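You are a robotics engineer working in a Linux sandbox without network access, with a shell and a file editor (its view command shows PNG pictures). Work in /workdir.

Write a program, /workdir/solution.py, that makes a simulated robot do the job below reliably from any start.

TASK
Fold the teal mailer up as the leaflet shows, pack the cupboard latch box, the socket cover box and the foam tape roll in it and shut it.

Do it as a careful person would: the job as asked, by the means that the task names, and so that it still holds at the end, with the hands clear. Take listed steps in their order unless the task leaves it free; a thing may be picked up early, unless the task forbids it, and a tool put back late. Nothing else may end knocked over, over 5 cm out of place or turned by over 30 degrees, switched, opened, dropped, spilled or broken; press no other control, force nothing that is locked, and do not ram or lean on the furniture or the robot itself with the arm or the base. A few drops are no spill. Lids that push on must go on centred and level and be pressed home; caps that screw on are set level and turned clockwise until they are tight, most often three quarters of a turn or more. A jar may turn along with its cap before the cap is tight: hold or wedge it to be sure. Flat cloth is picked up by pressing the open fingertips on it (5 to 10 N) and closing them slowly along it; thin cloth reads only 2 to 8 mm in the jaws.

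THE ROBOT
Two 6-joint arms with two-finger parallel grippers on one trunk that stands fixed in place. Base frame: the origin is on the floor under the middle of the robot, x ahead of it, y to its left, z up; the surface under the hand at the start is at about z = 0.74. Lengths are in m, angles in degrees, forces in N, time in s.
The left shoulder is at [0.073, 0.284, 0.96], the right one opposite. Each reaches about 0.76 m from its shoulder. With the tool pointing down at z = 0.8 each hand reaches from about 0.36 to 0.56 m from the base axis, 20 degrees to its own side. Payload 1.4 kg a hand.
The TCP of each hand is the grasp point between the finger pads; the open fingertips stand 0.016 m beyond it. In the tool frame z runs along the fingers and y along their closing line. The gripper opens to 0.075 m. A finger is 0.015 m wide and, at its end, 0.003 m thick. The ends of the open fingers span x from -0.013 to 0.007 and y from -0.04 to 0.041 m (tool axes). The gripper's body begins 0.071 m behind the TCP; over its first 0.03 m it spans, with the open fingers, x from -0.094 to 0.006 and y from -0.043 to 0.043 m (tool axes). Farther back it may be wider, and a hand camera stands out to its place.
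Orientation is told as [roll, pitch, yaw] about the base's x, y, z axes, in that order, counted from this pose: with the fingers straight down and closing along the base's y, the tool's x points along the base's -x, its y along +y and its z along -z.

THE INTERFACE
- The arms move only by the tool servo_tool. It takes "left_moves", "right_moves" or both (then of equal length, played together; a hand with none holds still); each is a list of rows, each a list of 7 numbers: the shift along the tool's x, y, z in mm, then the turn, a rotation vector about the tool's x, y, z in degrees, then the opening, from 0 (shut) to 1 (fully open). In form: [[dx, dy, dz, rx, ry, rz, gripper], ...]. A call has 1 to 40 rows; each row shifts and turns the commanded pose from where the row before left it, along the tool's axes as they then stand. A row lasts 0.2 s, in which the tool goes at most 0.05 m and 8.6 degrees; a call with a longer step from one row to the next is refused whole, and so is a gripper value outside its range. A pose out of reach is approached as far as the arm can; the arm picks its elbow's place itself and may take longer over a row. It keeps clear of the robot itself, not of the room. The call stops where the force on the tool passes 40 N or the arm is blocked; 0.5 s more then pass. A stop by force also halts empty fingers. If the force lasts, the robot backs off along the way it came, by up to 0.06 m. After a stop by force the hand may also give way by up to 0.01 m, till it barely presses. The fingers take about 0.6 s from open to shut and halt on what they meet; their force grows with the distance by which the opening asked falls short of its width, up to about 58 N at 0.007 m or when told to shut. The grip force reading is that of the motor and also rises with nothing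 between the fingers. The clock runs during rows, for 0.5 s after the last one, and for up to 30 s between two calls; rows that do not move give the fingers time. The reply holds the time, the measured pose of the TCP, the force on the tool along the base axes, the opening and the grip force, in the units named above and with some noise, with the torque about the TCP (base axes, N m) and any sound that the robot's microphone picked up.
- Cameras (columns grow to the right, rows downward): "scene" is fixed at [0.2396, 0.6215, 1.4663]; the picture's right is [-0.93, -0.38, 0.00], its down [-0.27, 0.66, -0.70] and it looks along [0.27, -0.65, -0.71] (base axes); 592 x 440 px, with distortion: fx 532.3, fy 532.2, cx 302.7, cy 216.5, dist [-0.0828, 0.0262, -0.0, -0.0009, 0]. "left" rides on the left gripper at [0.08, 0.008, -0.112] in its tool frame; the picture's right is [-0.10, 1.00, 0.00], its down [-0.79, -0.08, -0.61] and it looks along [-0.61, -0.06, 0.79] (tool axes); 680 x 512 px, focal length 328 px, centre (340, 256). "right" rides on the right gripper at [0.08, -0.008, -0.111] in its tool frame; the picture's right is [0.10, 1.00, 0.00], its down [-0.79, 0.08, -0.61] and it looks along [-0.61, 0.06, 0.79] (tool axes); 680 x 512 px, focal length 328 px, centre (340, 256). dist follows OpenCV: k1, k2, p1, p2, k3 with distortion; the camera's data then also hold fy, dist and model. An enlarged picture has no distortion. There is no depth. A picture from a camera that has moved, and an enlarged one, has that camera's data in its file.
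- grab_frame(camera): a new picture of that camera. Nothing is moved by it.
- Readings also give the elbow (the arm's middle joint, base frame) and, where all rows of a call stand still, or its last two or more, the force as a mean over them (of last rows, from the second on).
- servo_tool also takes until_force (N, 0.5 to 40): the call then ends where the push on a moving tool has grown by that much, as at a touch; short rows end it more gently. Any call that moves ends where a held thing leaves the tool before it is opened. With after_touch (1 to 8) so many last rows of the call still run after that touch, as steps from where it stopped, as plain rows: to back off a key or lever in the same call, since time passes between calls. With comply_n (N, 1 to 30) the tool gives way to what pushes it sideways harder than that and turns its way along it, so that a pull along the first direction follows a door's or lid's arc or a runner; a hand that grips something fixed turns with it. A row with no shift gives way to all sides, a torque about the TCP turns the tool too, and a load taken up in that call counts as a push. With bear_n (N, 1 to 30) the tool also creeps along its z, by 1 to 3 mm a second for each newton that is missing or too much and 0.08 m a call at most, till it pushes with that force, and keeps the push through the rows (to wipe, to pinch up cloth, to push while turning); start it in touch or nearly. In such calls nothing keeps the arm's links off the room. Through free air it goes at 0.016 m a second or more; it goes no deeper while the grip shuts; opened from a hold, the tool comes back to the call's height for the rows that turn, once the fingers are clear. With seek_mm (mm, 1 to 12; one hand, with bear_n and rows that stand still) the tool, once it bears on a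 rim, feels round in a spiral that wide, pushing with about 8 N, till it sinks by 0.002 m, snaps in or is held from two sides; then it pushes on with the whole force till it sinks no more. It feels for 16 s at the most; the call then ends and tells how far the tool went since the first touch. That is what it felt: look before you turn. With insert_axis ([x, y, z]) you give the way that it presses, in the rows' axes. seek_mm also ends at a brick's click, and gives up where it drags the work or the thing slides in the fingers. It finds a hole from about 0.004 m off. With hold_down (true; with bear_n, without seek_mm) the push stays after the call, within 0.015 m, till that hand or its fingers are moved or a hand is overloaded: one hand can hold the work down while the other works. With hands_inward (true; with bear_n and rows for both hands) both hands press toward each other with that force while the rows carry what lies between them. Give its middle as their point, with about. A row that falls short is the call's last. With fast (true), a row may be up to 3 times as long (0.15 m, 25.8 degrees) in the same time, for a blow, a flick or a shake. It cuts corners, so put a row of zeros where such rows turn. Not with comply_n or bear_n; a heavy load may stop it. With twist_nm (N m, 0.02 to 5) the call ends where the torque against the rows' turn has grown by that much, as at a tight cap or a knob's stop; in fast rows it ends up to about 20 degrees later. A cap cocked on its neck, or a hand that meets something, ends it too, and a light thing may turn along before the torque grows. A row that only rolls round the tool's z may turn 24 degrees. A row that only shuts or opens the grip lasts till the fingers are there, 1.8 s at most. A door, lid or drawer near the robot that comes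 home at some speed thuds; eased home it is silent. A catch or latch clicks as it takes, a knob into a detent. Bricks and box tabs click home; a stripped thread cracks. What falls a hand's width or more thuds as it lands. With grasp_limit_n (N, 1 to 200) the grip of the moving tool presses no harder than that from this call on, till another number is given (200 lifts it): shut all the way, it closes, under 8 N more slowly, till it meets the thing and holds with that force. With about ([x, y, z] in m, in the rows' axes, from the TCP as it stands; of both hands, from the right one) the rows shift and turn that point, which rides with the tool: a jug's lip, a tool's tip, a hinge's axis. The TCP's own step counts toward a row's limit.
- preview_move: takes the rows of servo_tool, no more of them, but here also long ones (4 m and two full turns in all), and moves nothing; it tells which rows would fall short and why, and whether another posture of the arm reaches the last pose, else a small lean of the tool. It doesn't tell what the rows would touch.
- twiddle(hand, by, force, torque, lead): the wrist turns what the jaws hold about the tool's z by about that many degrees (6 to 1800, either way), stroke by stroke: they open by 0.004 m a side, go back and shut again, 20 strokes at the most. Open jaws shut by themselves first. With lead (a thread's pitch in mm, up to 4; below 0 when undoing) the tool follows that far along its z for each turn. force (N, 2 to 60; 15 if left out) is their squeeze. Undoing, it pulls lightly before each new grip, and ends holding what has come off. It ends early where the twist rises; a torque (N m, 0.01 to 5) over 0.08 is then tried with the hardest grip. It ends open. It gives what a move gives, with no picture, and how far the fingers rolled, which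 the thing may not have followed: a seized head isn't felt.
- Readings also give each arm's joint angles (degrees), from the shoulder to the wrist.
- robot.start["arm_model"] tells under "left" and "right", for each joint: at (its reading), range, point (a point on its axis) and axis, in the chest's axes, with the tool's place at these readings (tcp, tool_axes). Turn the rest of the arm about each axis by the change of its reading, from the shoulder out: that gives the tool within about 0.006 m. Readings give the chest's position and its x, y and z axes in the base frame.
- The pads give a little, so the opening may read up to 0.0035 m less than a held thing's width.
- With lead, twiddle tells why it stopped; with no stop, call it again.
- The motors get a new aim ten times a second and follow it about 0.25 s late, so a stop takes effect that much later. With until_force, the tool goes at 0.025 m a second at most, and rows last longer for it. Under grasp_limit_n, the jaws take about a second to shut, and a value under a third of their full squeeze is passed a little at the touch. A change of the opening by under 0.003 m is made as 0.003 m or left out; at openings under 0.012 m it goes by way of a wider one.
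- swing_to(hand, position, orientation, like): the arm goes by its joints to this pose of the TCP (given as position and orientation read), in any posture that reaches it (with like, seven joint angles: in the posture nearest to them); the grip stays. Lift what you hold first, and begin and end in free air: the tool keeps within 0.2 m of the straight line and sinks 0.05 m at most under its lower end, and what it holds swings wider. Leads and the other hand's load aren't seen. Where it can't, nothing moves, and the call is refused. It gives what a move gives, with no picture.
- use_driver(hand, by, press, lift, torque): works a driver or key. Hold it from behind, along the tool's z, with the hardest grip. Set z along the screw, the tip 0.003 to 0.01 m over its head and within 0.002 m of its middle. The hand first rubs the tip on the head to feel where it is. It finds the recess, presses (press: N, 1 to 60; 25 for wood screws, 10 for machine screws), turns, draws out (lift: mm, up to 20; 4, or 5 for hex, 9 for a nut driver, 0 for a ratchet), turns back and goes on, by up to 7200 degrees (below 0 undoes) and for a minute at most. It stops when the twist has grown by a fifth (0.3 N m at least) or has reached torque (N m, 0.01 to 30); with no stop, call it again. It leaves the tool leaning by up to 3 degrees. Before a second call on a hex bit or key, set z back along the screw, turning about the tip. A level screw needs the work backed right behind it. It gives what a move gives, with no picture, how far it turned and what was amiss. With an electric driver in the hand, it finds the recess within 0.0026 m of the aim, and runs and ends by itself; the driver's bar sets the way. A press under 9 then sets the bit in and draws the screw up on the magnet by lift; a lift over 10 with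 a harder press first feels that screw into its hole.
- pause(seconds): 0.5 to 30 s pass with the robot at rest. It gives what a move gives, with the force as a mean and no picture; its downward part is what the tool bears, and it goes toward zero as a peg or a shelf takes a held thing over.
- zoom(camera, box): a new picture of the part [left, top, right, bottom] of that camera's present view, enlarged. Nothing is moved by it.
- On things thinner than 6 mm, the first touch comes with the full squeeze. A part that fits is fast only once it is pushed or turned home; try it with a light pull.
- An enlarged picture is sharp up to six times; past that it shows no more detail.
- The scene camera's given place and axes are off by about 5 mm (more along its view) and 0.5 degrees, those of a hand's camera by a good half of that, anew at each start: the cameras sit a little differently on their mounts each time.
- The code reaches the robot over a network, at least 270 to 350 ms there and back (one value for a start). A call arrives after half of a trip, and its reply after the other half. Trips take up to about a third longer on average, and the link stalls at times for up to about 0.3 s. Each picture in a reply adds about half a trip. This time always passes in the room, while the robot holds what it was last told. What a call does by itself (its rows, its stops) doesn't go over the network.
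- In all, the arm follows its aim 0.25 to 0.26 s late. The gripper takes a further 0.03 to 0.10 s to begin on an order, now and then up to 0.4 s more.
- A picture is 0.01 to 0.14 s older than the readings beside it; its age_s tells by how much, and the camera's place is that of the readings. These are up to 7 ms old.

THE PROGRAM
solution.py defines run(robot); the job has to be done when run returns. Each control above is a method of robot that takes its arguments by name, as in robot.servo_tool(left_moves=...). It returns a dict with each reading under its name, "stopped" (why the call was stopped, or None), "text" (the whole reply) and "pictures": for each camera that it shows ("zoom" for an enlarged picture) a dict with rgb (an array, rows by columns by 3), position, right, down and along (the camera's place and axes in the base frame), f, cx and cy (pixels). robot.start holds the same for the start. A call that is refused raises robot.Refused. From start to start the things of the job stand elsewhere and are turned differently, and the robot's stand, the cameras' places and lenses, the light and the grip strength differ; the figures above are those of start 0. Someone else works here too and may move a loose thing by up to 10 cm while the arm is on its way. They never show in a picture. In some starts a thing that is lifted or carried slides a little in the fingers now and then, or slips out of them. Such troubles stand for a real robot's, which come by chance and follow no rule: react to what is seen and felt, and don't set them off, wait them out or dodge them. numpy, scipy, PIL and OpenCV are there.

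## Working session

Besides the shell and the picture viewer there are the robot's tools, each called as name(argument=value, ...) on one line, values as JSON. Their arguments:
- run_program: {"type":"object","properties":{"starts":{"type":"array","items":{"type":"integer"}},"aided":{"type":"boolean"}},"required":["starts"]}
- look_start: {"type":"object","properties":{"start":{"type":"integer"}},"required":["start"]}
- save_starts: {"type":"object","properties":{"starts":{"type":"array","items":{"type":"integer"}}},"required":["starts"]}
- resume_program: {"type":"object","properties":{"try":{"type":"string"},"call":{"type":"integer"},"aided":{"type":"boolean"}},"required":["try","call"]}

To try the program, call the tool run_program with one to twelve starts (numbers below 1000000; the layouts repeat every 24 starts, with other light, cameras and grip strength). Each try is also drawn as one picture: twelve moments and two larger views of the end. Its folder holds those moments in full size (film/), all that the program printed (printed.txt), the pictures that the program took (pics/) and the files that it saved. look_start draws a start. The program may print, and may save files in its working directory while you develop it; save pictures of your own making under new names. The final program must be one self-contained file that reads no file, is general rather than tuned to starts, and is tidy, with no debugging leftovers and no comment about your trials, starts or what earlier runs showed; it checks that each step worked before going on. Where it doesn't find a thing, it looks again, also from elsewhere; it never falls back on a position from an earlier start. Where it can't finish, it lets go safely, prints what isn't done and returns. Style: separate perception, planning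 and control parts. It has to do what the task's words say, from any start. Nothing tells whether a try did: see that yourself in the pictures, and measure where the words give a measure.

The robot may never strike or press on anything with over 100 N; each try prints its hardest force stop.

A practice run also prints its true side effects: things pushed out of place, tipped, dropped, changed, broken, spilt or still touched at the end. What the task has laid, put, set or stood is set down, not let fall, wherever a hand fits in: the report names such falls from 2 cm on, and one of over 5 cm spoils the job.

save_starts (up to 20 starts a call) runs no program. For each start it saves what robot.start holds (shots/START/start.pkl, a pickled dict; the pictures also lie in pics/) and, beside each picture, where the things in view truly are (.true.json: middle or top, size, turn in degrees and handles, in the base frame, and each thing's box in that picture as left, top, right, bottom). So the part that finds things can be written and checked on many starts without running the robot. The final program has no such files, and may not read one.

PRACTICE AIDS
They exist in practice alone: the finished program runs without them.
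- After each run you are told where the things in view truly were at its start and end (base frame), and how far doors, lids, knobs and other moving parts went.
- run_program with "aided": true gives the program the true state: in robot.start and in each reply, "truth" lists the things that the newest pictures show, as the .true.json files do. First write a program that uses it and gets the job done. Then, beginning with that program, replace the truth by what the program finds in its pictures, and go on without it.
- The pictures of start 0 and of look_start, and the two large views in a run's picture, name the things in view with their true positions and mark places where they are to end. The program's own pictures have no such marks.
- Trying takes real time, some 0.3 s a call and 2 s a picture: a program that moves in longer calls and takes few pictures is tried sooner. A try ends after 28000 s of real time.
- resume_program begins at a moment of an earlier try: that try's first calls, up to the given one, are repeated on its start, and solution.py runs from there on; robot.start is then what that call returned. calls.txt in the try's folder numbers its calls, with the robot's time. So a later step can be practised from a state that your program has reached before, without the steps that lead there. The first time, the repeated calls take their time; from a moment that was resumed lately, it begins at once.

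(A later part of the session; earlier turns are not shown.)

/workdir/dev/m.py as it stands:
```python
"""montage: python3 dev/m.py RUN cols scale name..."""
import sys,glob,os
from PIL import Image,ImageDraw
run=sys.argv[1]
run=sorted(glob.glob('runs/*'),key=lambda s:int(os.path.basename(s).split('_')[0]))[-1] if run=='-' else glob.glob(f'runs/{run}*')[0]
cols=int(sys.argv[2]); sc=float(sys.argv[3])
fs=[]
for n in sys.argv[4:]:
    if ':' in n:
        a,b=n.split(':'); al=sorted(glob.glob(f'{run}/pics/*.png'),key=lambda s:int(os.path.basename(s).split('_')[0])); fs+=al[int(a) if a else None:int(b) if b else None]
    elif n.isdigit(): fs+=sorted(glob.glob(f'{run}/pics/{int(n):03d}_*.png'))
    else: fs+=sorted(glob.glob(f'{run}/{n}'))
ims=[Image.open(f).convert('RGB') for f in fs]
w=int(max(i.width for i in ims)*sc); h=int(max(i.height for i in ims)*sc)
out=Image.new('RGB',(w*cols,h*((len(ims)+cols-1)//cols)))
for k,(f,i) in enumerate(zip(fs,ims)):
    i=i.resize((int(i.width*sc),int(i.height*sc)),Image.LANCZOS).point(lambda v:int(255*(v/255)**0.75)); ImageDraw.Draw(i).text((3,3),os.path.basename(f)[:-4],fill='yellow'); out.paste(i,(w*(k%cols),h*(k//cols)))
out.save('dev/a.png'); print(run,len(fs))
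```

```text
truly, parts that move: teal mailer left front ear turns from 90 (shut) to 0 (open) degrees: -0 at the start, -25 to 166.4 on the way, 90 at the end; teal mailer front wall turns from 90 (shut) to 0 (open) degrees: 0 at the start, 0 to 147.3 on the way, 89.5 at the end; teal mailer left outer wall turns from 90 (shut) to 0 (open) degrees: -0 at the start, -0 to 90.3 on the way, 89.6 at the end; teal mailer right inner wall turns from 90 (shut) to 0 (open) degrees: 0 at the start, -0.2 to 110.6 on the way, 90.1 at the end; teal mailer right wall top turns from 90 (shut) to 0 (open) degrees: 0 at the start, -0.2 to 90.9 on the way, 89.3 at the end; teal mailer left wall top turns from 90 (shut) to 0 (open) degrees: 0 at the start, -0.1 to 90.1 on the way, 89.1 at the end; teal mailer right outer wall turns from 90 (shut) to 0 (open) degrees: -0 at the start, -0 to 90.3 on the way, 89.6 at the end; teal mailer right front ear turns from 90 (shut) to 0 (open) degrees: -0 at the start, -25 to 165.3 on the way, 89.5 at the end
The mailer is folded, packed and shut.

start 128: the program ran to its end; ended at 1222 s after 743 calls; force stops 1, the hardest at 40 N; side effects: none; picture: runs/077_start128/film.png
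truly, at the start (base frame, m): teal mailer middle [0.338, -0.077, 0.741], turned -113.0 degrees; cupboard latch box middle [0.374, 0.323, 0.749], turned -86.0 degrees; teal mailer inside top [0.342, -0.079, 0.743], turned -113.0 degrees; socket cover box middle [0.646, -0.38, 0.748], turned -23.0 degrees; foam tape roll middle [0.426, -0.379, 0.748], turned 160.0 degrees; teal mailer left front ear middle [0.302, 0.063, 0.741], turned to -0.0 degrees (shut 90.0, open 0.0); teal mailer front wall middle [0.255, -0.041, 0.741], turned to -0.0 degrees (shut 90.0, open 0.0); teal mailer right outer wall middle [0.287, -0.196, 0.741], turned to -0.0 degrees (shut 90.0, open 0.0); teal mailer right back ear middle [0.375, -0.217, 0.741], turned to 0.0 degrees (shut 90.0, open 0.0); teal mailer right wall top middle [0.271, -0.233, 0.741], turned to 0.0 degrees (shut 90.0, open 0.0); teal mailer right inner wall middle [0.255, -0.269, 0.741], turned to 0.0 degrees (shut 90.0, open 0.0); teal mailer left outer wall middle [0.39, 0.042, 0.741], turned to -0.0 degrees (shut 90.0, open 0.0); teal mailer left wall top middle [0.406, 0.079, 0.741], turned to 0.0 degrees (shut 90.0, open 0.0); teal mailer right lid wing middle [0.459, -0.248, 0.741], turned to 0.0 degrees (shut 90.0, open 0.0); teal mailer right front ear middle [0.211, -0.146, 0.741], turned to -0.0 degrees (shut 90.0, open 0.0); teal mailer back wall middle [0.422, -0.113, 0.741], turned to -0.0 degrees (shut 90.0, open 0.0)
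truly, at the end (base frame, m): teal mailer middle [0.394, 0.001, 0.741], turned -89.0 degrees; cupboard latch box middle [0.394, -0.006, 0.752], turned 93.0 degrees; socket cover box middle [0.395, 0.005, 0.769], turned 91.0 degrees; foam tape roll middle [0.395, 0.001, 0.786], turned -108.0 degrees; teal mailer left wall top middle [0.392, 0.091, 0.814], turned to 92.7 degrees (shut 90.0, open 0.0); teal mailer right wall top middle [0.396, -0.089, 0.814], turned to 92.4 degrees (shut 90.0, open 0.0); teal mailer left outer wall middle [0.392, 0.095, 0.778], turned to 89.7 degrees (shut 90.0, open 0.0); teal mailer left front ear middle [0.361, 0.09, 0.777], turned to 90.0 degrees (shut 90.0, open 0.0); teal mailer right front ear middle [0.366, -0.09, 0.777], turned to 89.5 degrees (shut 90.0, open 0.0); teal mailer right outer wall middle [0.397, -0.092, 0.778], turned to 89.6 degrees (shut 90.0, open 0.0); teal mailer left lid wing middle [0.394, 0.08, 0.786], turned to 98.1 degrees (shut 90.0, open 0.0); teal mailer right inner wall middle [0.396, -0.085, 0.778], turned to 87.1 degrees (shut 90.0, open 0.0); teal mailer right lid wing middle [0.398, -0.077, 0.786], turned to 97.5 degrees (shut 90.0, open 0.0); teal mailer right back ear middle [0.426, -0.088, 0.776], turned to 89.5 degrees (shut 90.0, open 0.0); teal mailer lid middle [0.394, 0.001, 0.812], turned to 91.4 degrees (shut 90.0, open 0.0); teal mailer front wall middle [0.34, 0.0, 0.778], turned to 89.4 degrees (shut 90.0, open 0.0)
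truly, parts that move: teal mailer left front ear turns from 90 (shut) to 0 (open) degrees: -0 at the start, -27.8 to 165.3 on the way, 90 at the end; teal mailer front wall turns from 90 (shut) to 0 (open) degrees: -0 at the start, -0 to 148.6 on the way, 89.4 at the end; teal mailer right outer wall turns from 90 (shut) to 0 (open) degrees: -0 at the start, -0.6 to 90 on the way, 89.6 at the end; teal mailer right back ear turns from 90 (shut) to 0 (open) degrees: 0 at the start, -21.7 to 157.4 on the way, 89.5 at the end; teal mailer right wall top turns from 90 (shut) to 0 (open) degrees: 0 at the start, -0.1 to 93.9 on the way, 92.4 at the end; teal mailer right inner wall turns from 90 (shut) to 0 (open) degrees: 0 at the start, -0.1 to 111.2 on the way, 87.1 at the end; teal mailer left outer wall turns from 90 (shut) to 0 (open) degrees: -0 at the start, -0 to 90.4 on the way, 89.7 at the end; teal mailer left wall top turns from 90 (shut) to 0 (open) degrees: 0 at the start, -0.1 to 93.1 on the way, 92.7 at the end
The mailer is folded, packed and shut.

start 129: the program ran to its end; ended at 1281 s after 778 calls; force stops 1, the hardest at 40 N; side effects: none; picture: runs/077_start129/film.png
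truly, at the start (base frame, m): teal mailer middle [0.438, -0.071, 0.741], turned -89.0 degrees; cupboard latch box middle [0.394, 0.411, 0.749], turned 21.0 degrees; teal mailer inside top [0.442, -0.071, 0.743], turned -89.0 degrees; socket cover box middle [0.618, -0.295, 0.748], turned -68.0 degrees; foam tape roll middle [0.293, -0.255, 0.748], turned -163.0 degrees; teal mailer right front ear middle [0.351, -0.186, 0.741], turned to -0.0 degrees (shut 90.0, open 0.0); teal mailer right outer wall middle [0.44, -0.201, 0.741], turned to -0.0 degrees (shut 90.0, open 0.0); teal mailer right wall top middle [0.441, -0.241, 0.741], turned to 0.0 degrees (shut 90.0, open 0.0); teal mailer right inner wall middle [0.442, -0.28, 0.741], turned to 0.0 degrees (shut 90.0, open 0.0); teal mailer front wall middle [0.347, -0.073, 0.741], turned to -0.0 degrees (shut 90.0, open 0.0); teal mailer left front ear middle [0.346, 0.041, 0.741], turned to -0.0 degrees (shut 90.0, open 0.0); teal mailer right back ear middle [0.529, -0.183, 0.741], turned to 0.0 degrees (shut 90.0, open 0.0); teal mailer back wall middle [0.528, -0.069, 0.741], turned to -0.0 degrees (shut 90.0, open 0.0); teal mailer left outer wall middle [0.435, 0.059, 0.741], turned to -0.0 degrees (shut 90.0, open 0.0); teal mailer left wall top middle [0.434, 0.099, 0.741], turned to 0.0 degrees (shut 90.0, open 0.0); teal mailer left inner wall middle [0.434, 0.138, 0.741], turned to 0.0 degrees (shut 90.0, open 0.0)
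truly, at the end (base frame, m): teal mailer middle [0.404, 0.002, 0.741], turned -90.0 degrees; socket cover box middle [0.404, 0.0, 0.769], turned -89.0 degrees; foam tape roll middle [0.407, 0.001, 0.786], turned -72.0 degrees; teal mailer left wall top middle [0.403, 0.092, 0.814], turned to 91.6 degrees (shut 90.0, open 0.0); teal mailer right wall top middle [0.405, -0.089, 0.815], turned to 88.7 degrees (shut 90.0, open 0.0); teal mailer left front ear middle [0.373, 0.091, 0.777], turned to 90.0 degrees (shut 90.0, open 0.0); teal mailer left outer wall middle [0.403, 0.095, 0.778], turned to 89.7 degrees (shut 90.0, open 0.0); teal mailer right outer wall middle [0.405, -0.092, 0.778], turned to 89.6 degrees (shut 90.0, open 0.0); teal mailer left lid wing middle [0.406, 0.079, 0.786], turned to 99.0 degrees (shut 90.0, open 0.0); teal mailer right inner wall middle [0.404, -0.085, 0.779], turned to 90.7 degrees (shut 90.0, open 0.0); teal mailer right lid wing middle [0.407, -0.077, 0.786], turned to 97.5 degrees (shut 90.0, open 0.0); teal mailer lid middle [0.405, 0.002, 0.812], turned to 91.4 degrees (shut 90.0, open 0.0); teal mailer front wall middle [0.35, 0.001, 0.778], turned to 89.5 degrees (shut 90.0, open 0.0); teal mailer tuck flap middle [0.353, 0.001, 0.777], turned to 88.2 degrees (shut 90.0, open 0.0); teal mailer back wall middle [0.457, 0.002, 0.778], turned to 90.8 degrees (shut 90.0, open 0.0)
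truly, parts that move: teal mailer right front ear turns from 90 (shut) to 0 (open) degrees: -0 at the start, -25.5 to 160 on the way, 89.5 at the end; teal mailer right outer wall turns from 90 (shut) to 0 (open) degrees: -0 at the start, -0 to 90.1 on the way, 89.6 at the end; teal mailer right wall top turns from 90 (shut) to 0 (open) degrees: 0 at the start, -0.2 to 90.1 on the way, 88.7 at the end; teal mailer right inner wall turns from 90 (shut) to 0 (open) degrees: 0 at the start, -0.2 to 109 on the way, 90.7 at the end; teal mailer front wall turns from 90 (shut) to 0 (open) degrees: -0 at the start, -0 to 147.5 on the way, 89.5 at the end; teal mailer left front ear turns from 90 (shut) to 0 (open) degrees: -0 at the start, -25.5 to 165 on the way, 90 at the end; teal mailer right back ear turns from 90 (shut) to 0 (open) degrees: 0 at the start, -15 to 157.2 on the way, 89.5 at the end; teal mailer back wall turns from 90 (shut) to 0 (open) degrees: -0 at the start, -0 to 143.4 on the way, 90.8 at the end
The mailer is folded, packed and shut.

start 130: the program ran to its end; ended at 1301 s after 793 calls; force stops 3, the hardest at 42 N; side effects: none; picture: runs/077_start130/film.png
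truly, at the start (base frame, m): teal mailer middle [0.379, -0.05, 0.741], turned -86.0 degrees; cupboard latch box middle [0.507, 0.376, 0.749], turned -176.0 degrees; teal mailer inside top [0.382, -0.049, 0.743], turned -86.0 degrees; socket cover box middle [0.301, -0.363, 0.748], turned 26.0 degrees; foam tape roll middle [0.462, -0.394, 0.748], turned 134.0 degrees; teal mailer left outer wall middle [0.369, 0.08, 0.741], turned to -0.0 degrees (shut 90.0, open 0.0); teal mailer left front ear middle [0.281, 0.057, 0.741], turned to -0.0 degrees (shut 90.0, open 0.0); teal mailer left wall top middle [0.366, 0.12, 0.741], turned to 0.0 degrees (shut 90.0, open 0.0); teal mailer right front ear middle [0.298, -0.17, 0.741], turned to -0.0 degrees (shut 90.0, open 0.0); teal mailer right wall top middle [0.391, -0.219, 0.741], turned to 0.0 degrees (shut 90.0, open 0.0); teal mailer right outer wall middle [0.388, -0.179, 0.741], turned to -0.0 degrees (shut 90.0, open 0.0); teal mailer right inner wall middle [0.394, -0.258, 0.741], turned to 0.0 degrees (shut 90.0, open 0.0); teal mailer left inner wall middle [0.363, 0.159, 0.741], turned to 0.0 degrees (shut 90.0, open 0.0); teal mailer left back ear middle [0.459, 0.071, 0.741], turned to 0.0 degrees (shut 90.0, open 0.0); teal mailer front wall middle [0.289, -0.056, 0.741], turned to -0.0 degrees (shut 90.0, open 0.0); teal mailer right back ear middle [0.476, -0.157, 0.741], turned to 0.0 degrees (shut 90.0, open 0.0)
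truly, at the end (base frame, m): teal mailer middle [0.402, -0.001, 0.741], turned -87.0 degrees; socket cover box middle [0.4, 0.002, 0.769], turned 92.0 degrees; foam tape roll middle [0.402, 0.002, 0.786], turned -134.0 degrees; teal mailer left wall top middle [0.398, 0.089, 0.815], turned to 86.1 degrees (shut 90.0, open 0.0); teal mailer right wall top middle [0.406, -0.091, 0.814], turned to 91.3 degrees (shut 90.0, open 0.0); teal mailer right front ear middle [0.375, -0.093, 0.777], turned to 89.5 degrees (shut 90.0, open 0.0); teal mailer left outer wall middle [0.397, 0.092, 0.778], turned to 89.7 degrees (shut 90.0, open 0.0); teal mailer right outer wall middle [0.406, -0.095, 0.778], turned to 89.6 degrees (shut 90.0, open 0.0); teal mailer left front ear middle [0.367, 0.087, 0.777], turned to 90.0 degrees (shut 90.0, open 0.0); teal mailer left inner wall middle [0.398, 0.085, 0.779], turned to 93.4 degrees (shut 90.0, open 0.0); teal mailer right inner wall middle [0.405, -0.088, 0.778], turned to 88.2 degrees (shut 90.0, open 0.0); teal mailer left lid wing middle [0.399, 0.077, 0.787], turned to 98.4 degrees (shut 90.0, open 0.0); teal mailer right lid wing middle [0.406, -0.079, 0.787], turned to 98.5 degrees (shut 90.0, open 0.0); teal mailer lid middle [0.402, -0.001, 0.814], turned to 89.3 degrees (shut 90.0, open 0.0); teal mailer tuck flap middle [0.35, -0.004, 0.781], turned to 90.4 degrees (shut 90.0, open 0.0); teal mailer front wall middle [0.347, -0.004, 0.778], turned to 89.3 degrees (shut 90.0, open 0.0)
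truly, parts that move: teal mailer left outer wall turns from 90 (shut) to 0 (open) degrees: -0 at the start, -0 to 90.3 on the way, 89.7 at the end; teal mailer left front ear turns from 90 (shut) to 0 (open) degrees: -0 at the start, -26.1 to 165.6 on the way, 90 at the end; teal mailer left wall top turns from 90 (shut) to 0 (open) degrees: 0 at the start, 0 to 86.4 on the way, 86.1 at the end; teal mailer right front ear turns from 90 (shut) to 0 (open) degrees: -0 at the start, -26.1 to 163.9 on the way, 89.5 at the end; teal mailer right wall top turns from 90 (shut) to 0 (open) degrees: 0 at the start, -0.2 to 93.6 on the way, 91.3 at the end; teal mailer right outer wall turns from 90 (shut) to 0 (open) degrees: -0 at the start, -0 to 90.3 on the way, 89.6 at the end; teal mailer right inner wall turns from 90 (shut) to 0 (open) degrees: 0 at the start, -0.2 to 108.9 on the way, 88.2 at the end; teal mailer left inner wall turns from 90 (shut) to 0 (open) degrees: 0 at the start, -0.1 to 110 on the way, 93.4 at the end
The mailer is folded, packed and shut.

start 132: the program ran to its end; ended at 1674 s after 1059 calls; force stops 14, the hardest at 41 N; side effects: none; picture: runs/077_start132/film.png
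truly, at the start (base frame, m): teal mailer middle [0.43, -0.122, 0.741], turned -81.0 degrees; cupboard latch box middle [0.514, 0.366, 0.749], turned -165.0 degrees; teal mailer inside top [0.434, -0.121, 0.743], turned -81.0 degrees; socket cover box middle [0.459, -0.463, 0.748], turned 156.0 degrees; foam tape roll middle [0.6, -0.406, 0.748], turned 82.0 degrees; teal mailer left front ear middle [0.323, -0.023, 0.741], turned to -0.0 degrees (shut 90.0, open 0.0); teal mailer left outer wall middle [0.409, 0.007, 0.741], turned to -0.0 degrees (shut 90.0, open 0.0); teal mailer left wall top middle [0.402, 0.046, 0.741], turned to 0.0 degrees (shut 90.0, open 0.0); teal mailer right front ear middle [0.36, -0.248, 0.741], turned to -0.0 degrees (shut 90.0, open 0.0); teal mailer left inner wall middle [0.396, 0.085, 0.741], turned to 0.0 degrees (shut 90.0, open 0.0); teal mailer front wall middle [0.341, -0.136, 0.741], turned to -0.0 degrees (shut 90.0, open 0.0); teal mailer right wall top middle [0.457, -0.289, 0.741], turned to 0.0 degrees (shut 90.0, open 0.0); teal mailer right inner wall middle [0.464, -0.328, 0.741], turned to 0.0 degrees (shut 90.0, open 0.0); teal mailer right outer wall middle [0.451, -0.25, 0.741], turned to -0.0 degrees (shut 90.0, open 0.0); teal mailer left back ear middle [0.499, 0.005, 0.741], turned to 0.0 degrees (shut 90.0, open 0.0); teal mailer right back ear middle [0.536, -0.22, 0.741], turned to 0.0 degrees (shut 90.0, open 0.0)
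truly, at the end (base frame, m): teal mailer middle [0.415, -0.05, 0.741], turned -89.0 degrees; cupboard latch box middle [0.423, 0.487, 0.749], turned 176.0 degrees; teal mailer inside top [0.419, -0.049, 0.743], turned -89.0 degrees; socket cover box middle [0.459, -0.463, 0.748], turned 156.0 degrees; foam tape roll middle [0.38, -0.544, 0.748], turned 82.0 degrees; teal mailer right inner wall middle [0.419, -0.259, 0.742], turned to -0.1 degrees (shut 90.0, open 0.0); teal mailer right wall top middle [0.418, -0.219, 0.742], turned to -0.0 degrees (shut 90.0, open 0.0); teal mailer right lid wing middle [0.498, -0.157, 0.863], turned to 0.0 degrees (shut 90.0, open 0.0); teal mailer right front ear middle [0.384, -0.138, 0.778], turned to 95.1 degrees (shut 90.0, open 0.0); teal mailer right outer wall middle [0.417, -0.179, 0.742], turned to 0.1 degrees (shut 90.0, open 0.0); teal mailer right back ear middle [0.455, -0.136, 0.781], turned to 95.4 degrees (shut 90.0, open 0.0); teal mailer left wall top middle [0.412, 0.09, 0.803], turned to 6.2 degrees (shut 90.0, open 0.0); teal mailer left inner wall middle [0.413, 0.065, 0.83], turned to 78.7 degrees (shut 90.0, open 0.0); teal mailer left lid wing middle [0.494, 0.061, 0.863], turned to -1.3 degrees (shut 90.0, open 0.0); teal mailer left outer wall middle [0.412, 0.066, 0.771], turned to 52.9 degrees (shut 90.0, open 0.0); teal mailer front wall middle [0.359, -0.051, 0.778], turned to 86.6 degrees (shut 90.0, open 0.0)
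truly, parts that move: teal mailer left front ear turns from 90 (shut) to 0 (open) degrees: -0 at the start, -23.1 to 166.5 on the way, 99.3 at the end; teal mailer left outer wall turns from 90 (shut) to 0 (open) degrees: -0 at the start, -1.5 to 93 on the way, 52.9 at the end; teal mailer left wall top turns from 90 (shut) to 0 (open) degrees: 0 at the start, -28.8 to 82.2 on the way, 6.2 at the end; teal mailer right front ear turns from 90 (shut) to 0 (open) degrees: -0 at the start, -23.1 to 163.9 on the way, 95.1 at the end; teal mailer left inner wall turns from 90 (shut) to 0 (open) degrees: 0 at the start, -0.4 to 140.8 on the way, 78.7 at the end; teal mailer front wall turns from 90 (shut) to 0 (open) degrees: -0 at the start, -0 to 146.6 on the way, 86.6 at the end; teal mailer right wall top turns from 90 (shut) to 0 (open) degrees: 0 at the start, -0.1 to 0 on the way, -0 at the end; teal mailer right inner wall turns from 90 (shut) to 0 (open) degrees: 0 at the start, -0.2 to 0.1 on the way, -0.1 at the end
Stopped: could not lock the left side wall. Not done: roll the left side wall; roll the right side wall; pack the things; fold the tuck flap; fold the lid's wings; shut the lid.

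start 133: the program ran to its end; ended at 450 s after 320 calls; force stops 0; side effects: none; picture: runs/077_start133/film.png
truly, at the start (base frame, m): teal mailer middle [0.295, -0.092, 0.741], turned -68.0 degrees; cupboard latch box middle [0.534, 0.312, 0.749], turned -70.0 degrees; teal mailer inside top [0.298, -0.091, 0.743], turned -68.0 degrees; socket cover box middle [0.541, -0.24, 0.748], turned 52.0 degrees; foam tape roll middle [0.257, -0.365, 0.748], turned 143.0 degrees; teal mailer left outer wall middle [0.246, 0.028, 0.741], turned to -0.0 degrees (shut 90.0, open 0.0); teal mailer left wall top middle [0.231, 0.065, 0.741], turned to 0.0 degrees (shut 90.0, open 0.0); teal mailer left back ear middle [0.334, 0.047, 0.741], turned to 0.0 degrees (shut 90.0, open 0.0); teal mailer left inner wall middle [0.216, 0.101, 0.741], turned to 0.0 degrees (shut 90.0, open 0.0); teal mailer right outer wall middle [0.343, -0.213, 0.741], turned to -0.0 degrees (shut 90.0, open 0.0); teal mailer right wall top middle [0.358, -0.25, 0.741], turned to 0.0 degrees (shut 90.0, open 0.0); teal mailer left front ear middle [0.169, -0.02, 0.741], turned to -0.0 degrees (shut 90.0, open 0.0); teal mailer right front ear middle [0.255, -0.231, 0.741], turned to -0.0 degrees (shut 90.0, open 0.0); teal mailer right inner wall middle [0.373, -0.286, 0.741], turned to 0.0 degrees (shut 90.0, open 0.0); teal mailer left lid wing middle [0.419, 0.076, 0.741], turned to 0.0 degrees (shut 90.0, open 0.0); teal mailer back wall middle [0.379, -0.058, 0.741], turned to -0.0 degrees (shut 90.0, open 0.0)
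truly, at the end (base frame, m): teal mailer middle [0.295, -0.092, 0.741], turned -68.0 degrees; cupboard latch box middle [0.534, 0.312, 0.749], turned -70.0 degrees; teal mailer inside top [0.298, -0.091, 0.743], turned -68.0 degrees; socket cover box middle [0.541, -0.24, 0.748], turned 52.0 degrees; foam tape roll middle [0.221, -0.402, 0.748], turned 142.0 degrees; teal mailer right inner wall middle [0.373, -0.286, 0.741], turned to 0.0 degrees (shut 90.0, open 0.0); teal mailer right wall top middle [0.358, -0.25, 0.741], turned to 0.0 degrees (shut 90.0, open 0.0); teal mailer right outer wall middle [0.343, -0.213, 0.741], turned to -0.0 degrees (shut 90.0, open 0.0); teal mailer right front ear middle [0.255, -0.231, 0.741], turned to -0.0 degrees (shut 90.0, open 0.0); teal mailer right back ear middle [0.42, -0.165, 0.741], turned to 0.0 degrees (shut 90.0, open 0.0); teal mailer front wall middle [0.211, -0.126, 0.741], turned to -0.0 degrees (shut 90.0, open 0.0); teal mailer right lid wing middle [0.501, -0.126, 0.741], turned to 0.0 degrees (shut 90.0, open 0.0); teal mailer left lid wing middle [0.419, 0.076, 0.741], turned to 0.0 degrees (shut 90.0, open 0.0); teal mailer left inner wall middle [0.216, 0.101, 0.741], turned to 0.0 degrees (shut 90.0, open 0.0); teal mailer back wall middle [0.379, -0.058, 0.741], turned to -0.0 degrees (shut 90.0, open 0.0); teal mailer left back ear middle [0.334, 0.047, 0.741], turned to 0.0 degrees (shut 90.0, open 0.0)
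truly, parts that move: teal mailer left outer wall turns from 90 (shut) to 0 (open) degrees: -0 at the start, -0 to -0 on the way, -0 at the end; teal mailer left wall top turns from 90 (shut) to 0 (open) degrees: 0 at the start, 0 to 0 on the way, 0 at the end; teal mailer left back ear turns from 90 (shut) to 0 (open) degrees: 0 at the start, 0 to 0 on the way, 0 at the end; teal mailer left inner wall turns from 90 (shut) to 0 (open) degrees: 0 at the start, 0 to 0 on the way, 0 at the end; teal mailer right outer wall turns from 90 (shut) to 0 (open) degrees: -0 at the start, -0 to -0 on the way, -0 at the end; teal mailer right wall top turns from 90 (shut) to 0 (open) degrees: 0 at the start, 0 to 0 on the way, 0 at the end; teal mailer left front ear turns from 90 (shut) to 0 (open) degrees: -0 at the start, -0 to -0 on the way, -0 at the end; teal mailer right front ear turns from 90 (shut) to 0 (open) degrees: -0 at the start, -0 to -0 on the way, -0 at the end
Stopped: could not set the foam tape roll aside. Not done: set the things aside; lay the blank sideways; raise the front wall; raise the back wall; set both walls upright; turn the mailer to the front; fold the four ears in; roll the left side wall; roll the right side wall; pack the things; fold the tuck flap; fold the lid's wings; shut the lid.

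start 136: the program ran to its end; ended at 1151 s after 763 calls; force stops 1, the hardest at 40 N; side effects: none; picture: runs/077_start136/film.png
truly, at the start (base frame, m): teal mailer middle [0.389, 0.067, 0.741], turned -105.0 degrees; cupboard latch box middle [0.292, 0.468, 0.749], turned -136.0 degrees; teal mailer inside top [0.393, 0.066, 0.743], turned -105.0 degrees; socket cover box middle [0.429, -0.329, 0.748], turned -26.0 degrees; foam tape roll middle [0.421, -0.164, 0.748], turned 29.0 degrees; teal mailer left front ear middle [0.334, 0.2, 0.741], turned to -0.0 degrees (shut 90.0, open 0.0); teal mailer front wall middle [0.302, 0.091, 0.741], turned to -0.0 degrees (shut 90.0, open 0.0); teal mailer left outer wall middle [0.424, 0.192, 0.741], turned to -0.0 degrees (shut 90.0, open 0.0); teal mailer right front ear middle [0.273, -0.019, 0.741], turned to -0.0 degrees (shut 90.0, open 0.0); teal mailer right inner wall middle [0.333, -0.135, 0.741], turned to 0.0 degrees (shut 90.0, open 0.0); teal mailer right wall top middle [0.344, -0.097, 0.741], turned to 0.0 degrees (shut 90.0, open 0.0); teal mailer left wall top middle [0.434, 0.231, 0.741], turned to 0.0 degrees (shut 90.0, open 0.0); teal mailer right outer wall middle [0.354, -0.058, 0.741], turned to -0.0 degrees (shut 90.0, open 0.0); teal mailer left inner wall middle [0.445, 0.268, 0.741], turned to 0.0 degrees (shut 90.0, open 0.0); teal mailer left back ear middle [0.505, 0.153, 0.741], turned to 0.0 degrees (shut 90.0, open 0.0); teal mailer back wall middle [0.476, 0.043, 0.741], turned to -0.0 degrees (shut 90.0, open 0.0)
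truly, at the end (base frame, m): teal mailer middle [0.398, 0.012, 0.741], turned -89.0 degrees; socket cover box middle [0.4, 0.016, 0.769], turned 92.0 degrees; foam tape roll middle [0.399, 0.015, 0.786], turned 121.0 degrees; teal mailer left wall top middle [0.397, 0.102, 0.815], turned to 84.9 degrees (shut 90.0, open 0.0); teal mailer right wall top middle [0.399, -0.078, 0.815], turned to 88.8 degrees (shut 90.0, open 0.0); teal mailer left front ear middle [0.366, 0.101, 0.777], turned to 90.0 degrees (shut 90.0, open 0.0); teal mailer left outer wall middle [0.397, 0.105, 0.778], turned to 89.7 degrees (shut 90.0, open 0.0); teal mailer left inner wall middle [0.397, 0.098, 0.779], turned to 94.5 degrees (shut 90.0, open 0.0); teal mailer left lid wing middle [0.399, 0.09, 0.786], turned to 98.6 degrees (shut 90.0, open 0.0); teal mailer right front ear middle [0.369, -0.079, 0.777], turned to 89.5 degrees (shut 90.0, open 0.0); teal mailer right outer wall middle [0.399, -0.082, 0.778], turned to 89.6 degrees (shut 90.0, open 0.0); teal mailer right inner wall middle [0.399, -0.075, 0.779], turned to 90.6 degrees (shut 90.0, open 0.0); teal mailer right lid wing middle [0.401, -0.066, 0.786], turned to 98.5 degrees (shut 90.0, open 0.0); teal mailer lid middle [0.398, 0.012, 0.812], turned to 91.3 degrees (shut 90.0, open 0.0); teal mailer front wall middle [0.344, 0.011, 0.778], turned to 89.4 degrees (shut 90.0, open 0.0); teal mailer tuck flap middle [0.347, 0.011, 0.777], turned to 88.4 degrees (shut 90.0, open 0.0)
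truly, parts that move: teal mailer left front ear turns from 90 (shut) to 0 (open) degrees: -0 at the start, -9.6 to 165.1 on the way, 90 at the end; teal mailer front wall turns from 90 (shut) to 0 (open) degrees: -0 at the start, -0 to 146.7 on the way, 89.4 at the end; teal mailer left outer wall turns from 90 (shut) to 0 (open) degrees: -0 at the start, -0 to 90.3 on the way, 89.7 at the end; teal mailer right front ear turns from 90 (shut) to 0 (open) degrees: -0 at the start, -23.2 to 162.9 on the way, 89.5 at the end; teal mailer right inner wall turns from 90 (shut) to 0 (open) degrees: 0 at the start, -0.1 to 109.5 on the way, 90.6 at the end; teal mailer right wall top turns from 90 (shut) to 0 (open) degrees: 0 at the start, -0.1 to 89.7 on the way, 88.8 at the end; teal mailer left wall top turns from 90 (shut) to 0 (open) degrees: 0 at the start, -0.2 to 85 on the way, 84.9 at the end; teal mailer right outer wall turns from 90 (shut) to 0 (open) degrees: -0 at the start, -0 to 90.1 on the way, 89.6 at the end
The mailer is folded, packed and shut.

start 138: the program ran to its end; ended at 1200 s after 755 calls; force stops 1, the hardest at 40 N; side effects: none; picture: runs/077_start138/film.png
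truly, at the start (base frame, m): teal mailer middle [0.444, -0.109, 0.741], turned -37.0 degrees; cupboard latch box middle [0.356, 0.271, 0.749], turned 126.0 degrees; teal mailer inside top [0.446, -0.105, 0.743], turned -37.0 degrees; socket cover box middle [0.597, -0.399, 0.748], turned -68.0 degrees; foam tape roll middle [0.366, -0.325, 0.748], turned 133.0 degrees; teal mailer left inner wall middle [0.277, 0.018, 0.741], turned to 0.0 degrees (shut 90.0, open 0.0); teal mailer left wall top middle [0.308, -0.006, 0.741], turned to 0.0 degrees (shut 90.0, open 0.0); teal mailer left outer wall middle [0.34, -0.03, 0.741], turned to -0.0 degrees (shut 90.0, open 0.0); teal mailer left front ear middle [0.299, -0.111, 0.741], turned to -0.0 degrees (shut 90.0, open 0.0); teal mailer left back ear middle [0.406, 0.031, 0.741], turned to 0.0 degrees (shut 90.0, open 0.0); teal mailer front wall middle [0.389, -0.18, 0.741], turned to 0.0 degrees (shut 90.0, open 0.0); teal mailer left lid wing middle [0.464, 0.1, 0.741], turned to 0.0 degrees (shut 90.0, open 0.0); teal mailer back wall middle [0.498, -0.036, 0.741], turned to -0.0 degrees (shut 90.0, open 0.0); teal mailer right front ear middle [0.481, -0.248, 0.741], turned to -0.0 degrees (shut 90.0, open 0.0); teal mailer lid middle [0.552, 0.035, 0.741], turned to -0.0 degrees (shut 90.0, open 0.0); teal mailer right outer wall middle [0.547, -0.187, 0.741], turned to -0.0 degrees (shut 90.0, open 0.0)
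truly, at the end (base frame, m): teal mailer middle [0.395, 0.0, 0.741], turned -89.0 degrees; cupboard latch box middle [0.396, -0.001, 0.752], turned 90.0 degrees; socket cover box middle [0.395, 0.0, 0.769], turned 91.0 degrees; foam tape roll middle [0.395, 0.0, 0.786], turned -136.0 degrees; teal mailer right wall top middle [0.397, -0.09, 0.815], turned to 89.2 degrees (shut 90.0, open 0.0); teal mailer left wall top middle [0.393, 0.09, 0.814], turned to 92.9 degrees (shut 90.0, open 0.0); teal mailer right front ear middle [0.367, -0.091, 0.777], turned to 89.5 degrees (shut 90.0, open 0.0); teal mailer right outer wall middle [0.397, -0.093, 0.778], turned to 89.6 degrees (shut 90.0, open 0.0); teal mailer left outer wall middle [0.393, 0.094, 0.778], turned to 89.7 degrees (shut 90.0, open 0.0); teal mailer left front ear middle [0.363, 0.089, 0.777], turned to 90.0 degrees (shut 90.0, open 0.0); teal mailer right inner wall middle [0.397, -0.086, 0.779], turned to 90.2 degrees (shut 90.0, open 0.0); teal mailer left inner wall middle [0.394, 0.086, 0.778], turned to 86.6 degrees (shut 90.0, open 0.0); teal mailer right lid wing middle [0.398, -0.078, 0.788], turned to 99.3 degrees (shut 90.0, open 0.0); teal mailer left lid wing middle [0.395, 0.078, 0.788], turned to 98.7 degrees (shut 90.0, open 0.0); teal mailer right back ear middle [0.427, -0.089, 0.776], turned to 89.5 degrees (shut 90.0, open 0.0); teal mailer lid middle [0.396, 0.0, 0.814], turned to 89.0 degrees (shut 90.0, open 0.0)
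truly, parts that move: teal mailer left inner wall turns from 90 (shut) to 0 (open) degrees: 0 at the start, -0.2 to 110 on the way, 86.6 at the end; teal mailer left wall top turns from 90 (shut) to 0 (open) degrees: 0 at the start, -0.2 to 94.2 on the way, 92.9 at the end; teal mailer left outer wall turns from 90 (shut) to 0 (open) degrees: -0 at the start, -0.7 to 90.3 on the way, 89.7 at the end; teal mailer left front ear turns from 90 (shut) to 0 (open) degrees: -0 at the start, -23.9 to 165.2 on the way, 90 at the end; teal mailer left back ear turns from 90 (shut) to 0 (open) degrees: 0 at the start, -21.4 to 159.9 on the way, 90.1 at the end; teal mailer front wall turns from 90 (shut) to 0 (open) degrees: 0 at the start, 0 to 146.9 on the way, 89.3 at the end; teal mailer left lid wing turns from 90 (shut) to 0 (open) degrees: 0 at the start, 0 to 166.4 on the way, 98.7 at the end; teal mailer back wall turns from 90 (shut) to 0 (open) degrees: -0 at the start, -0 to 145.6 on the way, 91 at the end
The mailer is folded, packed and shut.

start 141: the program ran to its end; ended at 1196 s after 752 calls; force stops 0; side effects: none; picture: runs/077_start141/film.png
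truly, at the start (base frame, m): teal mailer middle [0.361, -0.027, 0.741], turned -92.0 degrees; cupboard latch box middle [0.329, 0.377, 0.749], turned -160.0 degrees; teal mailer inside top [0.365, -0.027, 0.743], turned -92.0 degrees; socket cover box middle [0.497, -0.34, 0.748], turned -46.0 degrees; foam tape roll middle [0.24, -0.242, 0.748], turned -127.0 degrees; teal mailer left front ear middle [0.276, 0.09, 0.741], turned to -0.0 degrees (shut 90.0, open 0.0); teal mailer right wall top middle [0.355, -0.197, 0.741], turned to 0.0 degrees (shut 90.0, open 0.0); teal mailer right outer wall middle [0.356, -0.157, 0.741], turned to -0.0 degrees (shut 90.0, open 0.0); teal mailer right inner wall middle [0.354, -0.236, 0.741], turned to 0.0 degrees (shut 90.0, open 0.0); teal mailer front wall middle [0.271, -0.024, 0.741], turned to -0.0 degrees (shut 90.0, open 0.0); teal mailer right front ear middle [0.268, -0.138, 0.741], turned to -0.0 degrees (shut 90.0, open 0.0); teal mailer left outer wall middle [0.366, 0.103, 0.741], turned to -0.0 degrees (shut 90.0, open 0.0); teal mailer right back ear middle [0.446, -0.144, 0.741], turned to 0.0 degrees (shut 90.0, open 0.0); teal mailer left wall top middle [0.367, 0.143, 0.741], turned to 0.0 degrees (shut 90.0, open 0.0); teal mailer left inner wall middle [0.368, 0.182, 0.741], turned to 0.0 degrees (shut 90.0, open 0.0); teal mailer left back ear middle [0.454, 0.084, 0.741], turned to 0.0 degrees (shut 90.0, open 0.0)
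truly, at the end (base frame, m): teal mailer middle [0.398, 0.0, 0.741], turned -91.0 degrees; cupboard latch box middle [0.399, -0.003, 0.752], turned 86.0 degrees; socket cover box middle [0.398, 0.002, 0.769], turned 89.0 degrees; foam tape roll middle [0.398, 0.001, 0.786], turned -37.0 degrees; teal mailer left wall top middle [0.399, 0.09, 0.815], turned to 89.5 degrees (shut 90.0, open 0.0); teal mailer right wall top middle [0.397, -0.09, 0.815], turned to 89.5 degrees (shut 90.0, open 0.0); teal mailer left front ear middle [0.368, 0.09, 0.777], turned to 90.0 degrees (shut 90.0, open 0.0); teal mailer left outer wall middle [0.399, 0.094, 0.778], turned to 89.6 degrees (shut 90.0, open 0.0); teal mailer right outer wall middle [0.397, -0.094, 0.778], turned to 89.6 degrees (shut 90.0, open 0.0); teal mailer right front ear middle [0.366, -0.09, 0.777], turned to 89.5 degrees (shut 90.0, open 0.0); teal mailer left lid wing middle [0.4, 0.078, 0.787], turned to 98.2 degrees (shut 90.0, open 0.0); teal mailer right inner wall middle [0.397, -0.086, 0.779], turned to 89.9 degrees (shut 90.0, open 0.0); teal mailer right lid wing middle [0.398, -0.078, 0.787], turned to 99.0 degrees (shut 90.0, open 0.0); teal mailer right back ear middle [0.426, -0.09, 0.776], turned to 89.5 degrees (shut 90.0, open 0.0); teal mailer lid middle [0.398, 0.0, 0.814], turned to 89.9 degrees (shut 90.0, open 0.0); teal mailer tuck flap middle [0.346, 0.001, 0.78], turned to 89.8 degrees (shut 90.0, open 0.0)
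truly, parts that move: teal mailer left front ear turns from 90 (shut) to 0 (open) degrees: -0 at the start, -23.7 to 166.3 on the way, 90 at the end; teal mailer right wall top turns from 90 (shut) to 0 (open) degrees: 0 at the start, -0.2 to 91.2 on the way, 89.5 at the end; teal mailer right outer wall turns from 90 (shut) to 0 (open) degrees: -0 at the start, -0 to 90.3 on the way, 89.6 at the end; teal mailer right inner wall turns from 90 (shut) to 0 (open) degrees: 0 at the start, -0.1 to 109.5 on the way, 89.9 at the end; teal mailer front wall turns from 90 (shut) to 0 (open) degrees: -0 at the start, -0 to 146.8 on the way, 89.3 at the end; teal mailer right front ear turns from 90 (shut) to 0 (open) degrees: -0 at the start, -23.7 to 165.8 on the way, 89.5 at the end; teal mailer left outer wall turns from 90 (shut) to 0 (open) degrees: -0 at the start, -0 to 90.3 on the way, 89.6 at the end; teal mailer right back ear turns from 90 (shut) to 0 (open) degrees: 0 at the start, -20.9 to 158 on the way, 89.5 at the end
The mailer is folded, packed and shut.

start 142: the program ran to its end; ended at 1330 s after 840 calls; force stops 5, the hardest at 40 N; side effects: none; picture: runs/077_start142/film.png
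truly, at the start (base frame, m): teal mailer middle [0.428, -0.055, 0.741], turned -47.0 degrees; cupboard latch box middle [0.392, 0.286, 0.749], turned 95.0 degrees; teal mailer inside top [0.43, -0.052, 0.743], turned -47.0 degrees; socket cover box middle [0.444, -0.342, 0.748], turned -27.0 degrees; foam tape roll middle [0.332, -0.235, 0.748], turned 61.0 degrees; teal mailer left wall top middle [0.311, 0.068, 0.741], turned to 0.0 degrees (shut 90.0, open 0.0); teal mailer left inner wall middle [0.284, 0.097, 0.741], turned to 0.0 degrees (shut 90.0, open 0.0); teal mailer left outer wall middle [0.338, 0.039, 0.741], turned to -0.0 degrees (shut 90.0, open 0.0); teal mailer left front ear middle [0.284, -0.033, 0.741], turned to -0.0 degrees (shut 90.0, open 0.0); teal mailer front wall middle [0.362, -0.117, 0.741], turned to 0.0 degrees (shut 90.0, open 0.0); teal mailer right front ear middle [0.441, -0.199, 0.741], turned to -0.0 degrees (shut 90.0, open 0.0); teal mailer left back ear middle [0.414, 0.089, 0.741], turned to 0.0 degrees (shut 90.0, open 0.0); teal mailer right outer wall middle [0.517, -0.149, 0.741], turned to -0.0 degrees (shut 90.0, open 0.0); teal mailer back wall middle [0.493, 0.008, 0.741], turned to -0.0 degrees (shut 90.0, open 0.0); teal mailer right wall top middle [0.544, -0.178, 0.741], turned to 0.0 degrees (shut 90.0, open 0.0); teal mailer left lid wing middle [0.482, 0.147, 0.741], turned to 0.0 degrees (shut 90.0, open 0.0)
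truly, at the end (base frame, m): teal mailer middle [0.396, -0.003, 0.741], turned -89.0 degrees; cupboard latch box middle [0.395, -0.006, 0.752], turned -89.0 degrees; socket cover box middle [0.398, -0.001, 0.769], turned 89.0 degrees; foam tape roll middle [0.398, -0.005, 0.786], turned 151.0 degrees; teal mailer right wall top middle [0.397, -0.093, 0.815], turned to 80.2 degrees (shut 90.0, open 0.0); teal mailer left wall top middle [0.395, 0.087, 0.815], turned to 89.0 degrees (shut 90.0, open 0.0); teal mailer right front ear middle [0.367, -0.094, 0.777], turned to 89.5 degrees (shut 90.0, open 0.0); teal mailer right outer wall middle [0.397, -0.097, 0.778], turned to 89.7 degrees (shut 90.0, open 0.0); teal mailer left outer wall middle [0.395, 0.09, 0.778], turned to 89.6 degrees (shut 90.0, open 0.0); teal mailer left front ear middle [0.364, 0.086, 0.777], turned to 89.8 degrees (shut 90.0, open 0.0); teal mailer right inner wall middle [0.397, -0.09, 0.78], turned to 99.2 degrees (shut 90.0, open 0.0); teal mailer right lid wing middle [0.399, -0.081, 0.786], turned to 98.5 degrees (shut 90.0, open 0.0); teal mailer right back ear middle [0.426, -0.093, 0.776], turned to 89.5 degrees (shut 90.0, open 0.0); teal mailer left lid wing middle [0.397, 0.075, 0.786], turned to 98.6 degrees (shut 90.0, open 0.0); teal mailer lid middle [0.396, -0.003, 0.812], turned to 91.4 degrees (shut 90.0, open 0.0); teal mailer front wall middle [0.342, -0.004, 0.778], turned to 89.4 degrees (shut 90.0, open 0.0)
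truly, parts that move: teal mailer left wall top turns from 90 (shut) to 0 (open) degrees: 0 at the start, -0.1 to 89.9 on the way, 89 at the end; teal mailer left inner wall turns from 90 (shut) to 0 (open) degrees: 0 at the start, -0.1 to 108.1 on the way, 90.4 at the end; teal mailer left outer wall turns from 90 (shut) to 0 (open) degrees: -0 at the start, -0 to 90.4 on the way, 89.6 at the end; teal mailer left front ear turns from 90 (shut) to 0 (open) degrees: -0 at the start, -27.8 to 166.7 on the way, 89.8 at the end; teal mailer front wall turns from 90 (shut) to 0 (open) degrees: 0 at the start, 0 to 148.6 on the way, 89.4 at the end; teal mailer right front ear turns from 90 (shut) to 0 (open) degrees: -0 at the start, -27.8 to 164.1 on the way, 89.5 at the end; teal mailer left back ear turns from 90 (shut) to 0 (open) degrees: 0 at the start, -21.2 to 162.1 on the way, 90.1 at the end; teal mailer right outer wall turns from 90 (shut) to 0 (open) degrees: -0 at the start, -0 to 90.3 on the way, 89.7 at the end
The mailer is folded, packed and shut.
```

```bash
cd /workdir; sed -n '85,135p' runs/077_start133/calls.txt | awk '{printf "%s:%s:%s ", $1,$2,$4}'; echo; ls runs/077_start133/pics | grep png | tr '\n' ' ' | cut -c1-1800
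```

```text
85:123.1:grab_frame 86:123.7:preview_move 87:128.3:servo_tool 88:128.8:grab_frame 89:129.9:preview_move 90:132.0:servo_tool 91:132.3:grab_frame 92:132.9:preview_move 93:134.6:servo_tool 94:135.0:grab_frame 95:135.6:preview_move 96:137.1:servo_tool 97:137.5:preview_move 98:140.0:servo_tool 99:140.3:grab_frame 100:141.0:preview_move 101:141.3:grab_frame 102:142.0:preview_move 103:143.5:servo_tool 104:143.9:preview_move 105:147.7:servo_tool 106:148.0:grab_frame 107:148.7:preview_move 108:153.5:servo_tool 109:154.0:grab_frame 110:154.6:preview_move 111:159.1:servo_tool 112:159.5:grab_frame 113:160.1:preview_move 114:162.9:servo_tool 115:163.3:grab_frame 116:164.0:preview_move 117:166.8:servo_tool 118:167.2:grab_frame 119:167.9:preview_move 120:169.4:servo_tool 121:169.9:grab_frame 122:170.5:preview_move 123:172.2:servo_tool 124:172.6:grab_frame 125:173.3:preview_move 126:174.4:servo_tool 127:174.8:preview_move 128:176.2:servo_tool 129:176.6:grab_frame 130:177.2:preview_move 131:181.0:servo_tool 132:181.4:grab_frame 133:182.1:preview_move 134:186.8:servo_tool 135:187.2:grab_frame 
000_left.png 000_right.png 000_scene.png 005_scene.png 008_left.png 012_left.png 016_left.png 019_left.png 023_left.png 027_left.png 030_left.png 035_left.png 038_left.png 042_left.png 048_right.png 052_right.png 055_right.png 059_right.png 062_right.png 066_right.png 070_right.png 073_right.png 077_right.png 081_right.png 085_scene.png 088_left.png 092_left.png 095_left.png 099_right.png 103_right.png 106_right.png 110_right.png 113_right.png 119_right.png 121_scene.png 126_right.png 130_right.png 133_right.png 137_right.png 140_right.png 143_right.png 147_right.png 152_scene.png 155_right.png 159_right.png 162_right.png 165_right.png 171_left.png 175_left.png 178_left.png 181_left.png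 185_right.png 188_right.png 190_scene.png 195_right.png 199_right.png 202_right.png 205_right.png 209_right.png 211_scene.png 214_right.png 217_right.png 221_right.png 224_right.png 229_left.png 233_left.png 236_left.png 239_left.png 242_left.png 243_zoom.png 244_right.png 248_right.png 251_right.png 253_scene.png 256_right.png 259_right.png 262_right.png 266_right.png 269_right.png 271_scene.png 274_right.png 277_right.png 280_right.png 284_right.png 289_left.png 292_left.png 295_left.png 299_left.png 302_right.png 305_right.png 307_scene.png 312_right.png 315_right.png 318_right.png 322_right.png 325_right.png 327_scene.png 330_right.png 333_right.png 336_right.png 339_right.png 345_left.png 349_left.png 352_left.png 355_left.png 
```

View /workdir/runs/077_start133/film.png

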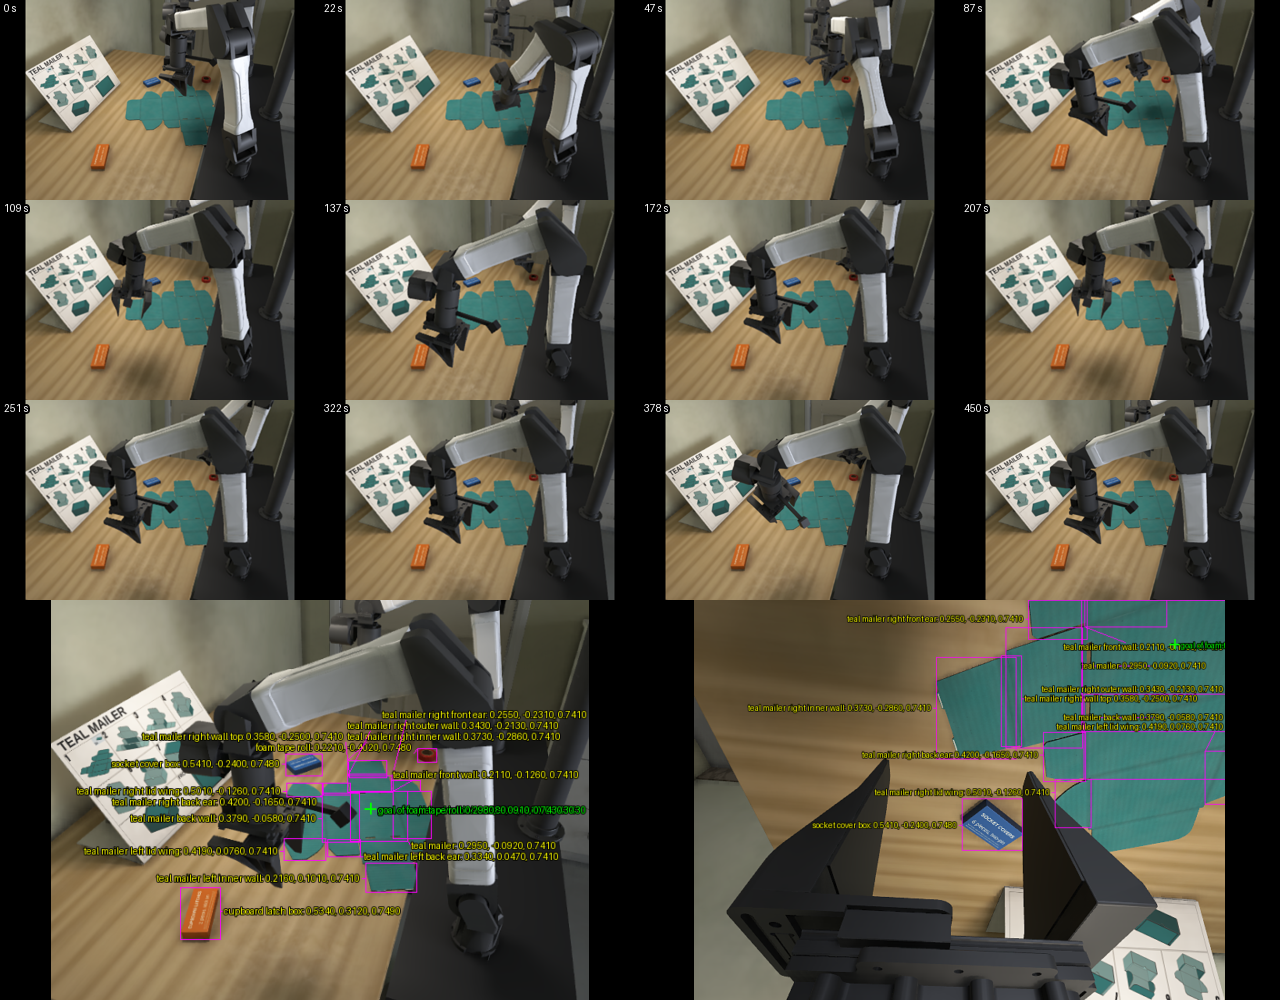

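```bash
cd /workdir; python3 dev/m.py 077_start133 4 0.45 110 113 119 126 130 133 137 140 143 147 185 188; grep -n "" runs/077_start133/calls.txt | sed -n '96,130p' | cut -c1-100 | tr '\n' ';'
```

```text
runs/077_start133 12
96:96 137.1 s servo_tool;97:97 137.5 s preview_move;98:98 140.0 s servo_tool;99:99 140.3 s grab_frame;100:100 141.0 s preview_move;101:101 141.3 s grab_frame;102:102 142.0 s preview_move;103:103 143.5 s servo_tool;104:104 143.9 s preview_move;105:105 147.7 s servo_tool;106:106 148.0 s grab_frame;107:107 148.7 s preview_move;108:108 153.5 s servo_tool;109:109 154.0 s grab_frame;110:110 154.6 s preview_move;111:111 159.1 s servo_tool;112:112 159.5 s grab_frame;113:113 160.1 s preview_move;114:114 162.9 s servo_tool;115:115 163.3 s grab_frame;116:116 164.0 s preview_move;117:117 166.8 s servo_tool;118:118 167.2 s grab_frame;119:119 167.9 s preview_move;120:120 169.4 s servo_tool;121:121 169.9 s grab_frame;122:122 170.5 s preview_move;123:123 172.2 s servo_tool;124:124 172.6 s grab_frame;125:125 173.3 s preview_move;126:126 174.4 s servo_tool;127:127 174.8 s preview_move;128:128 176.2 s servo_tool;129:129 176.6 s grab_frame;130:130 177.2 s preview_move;
```

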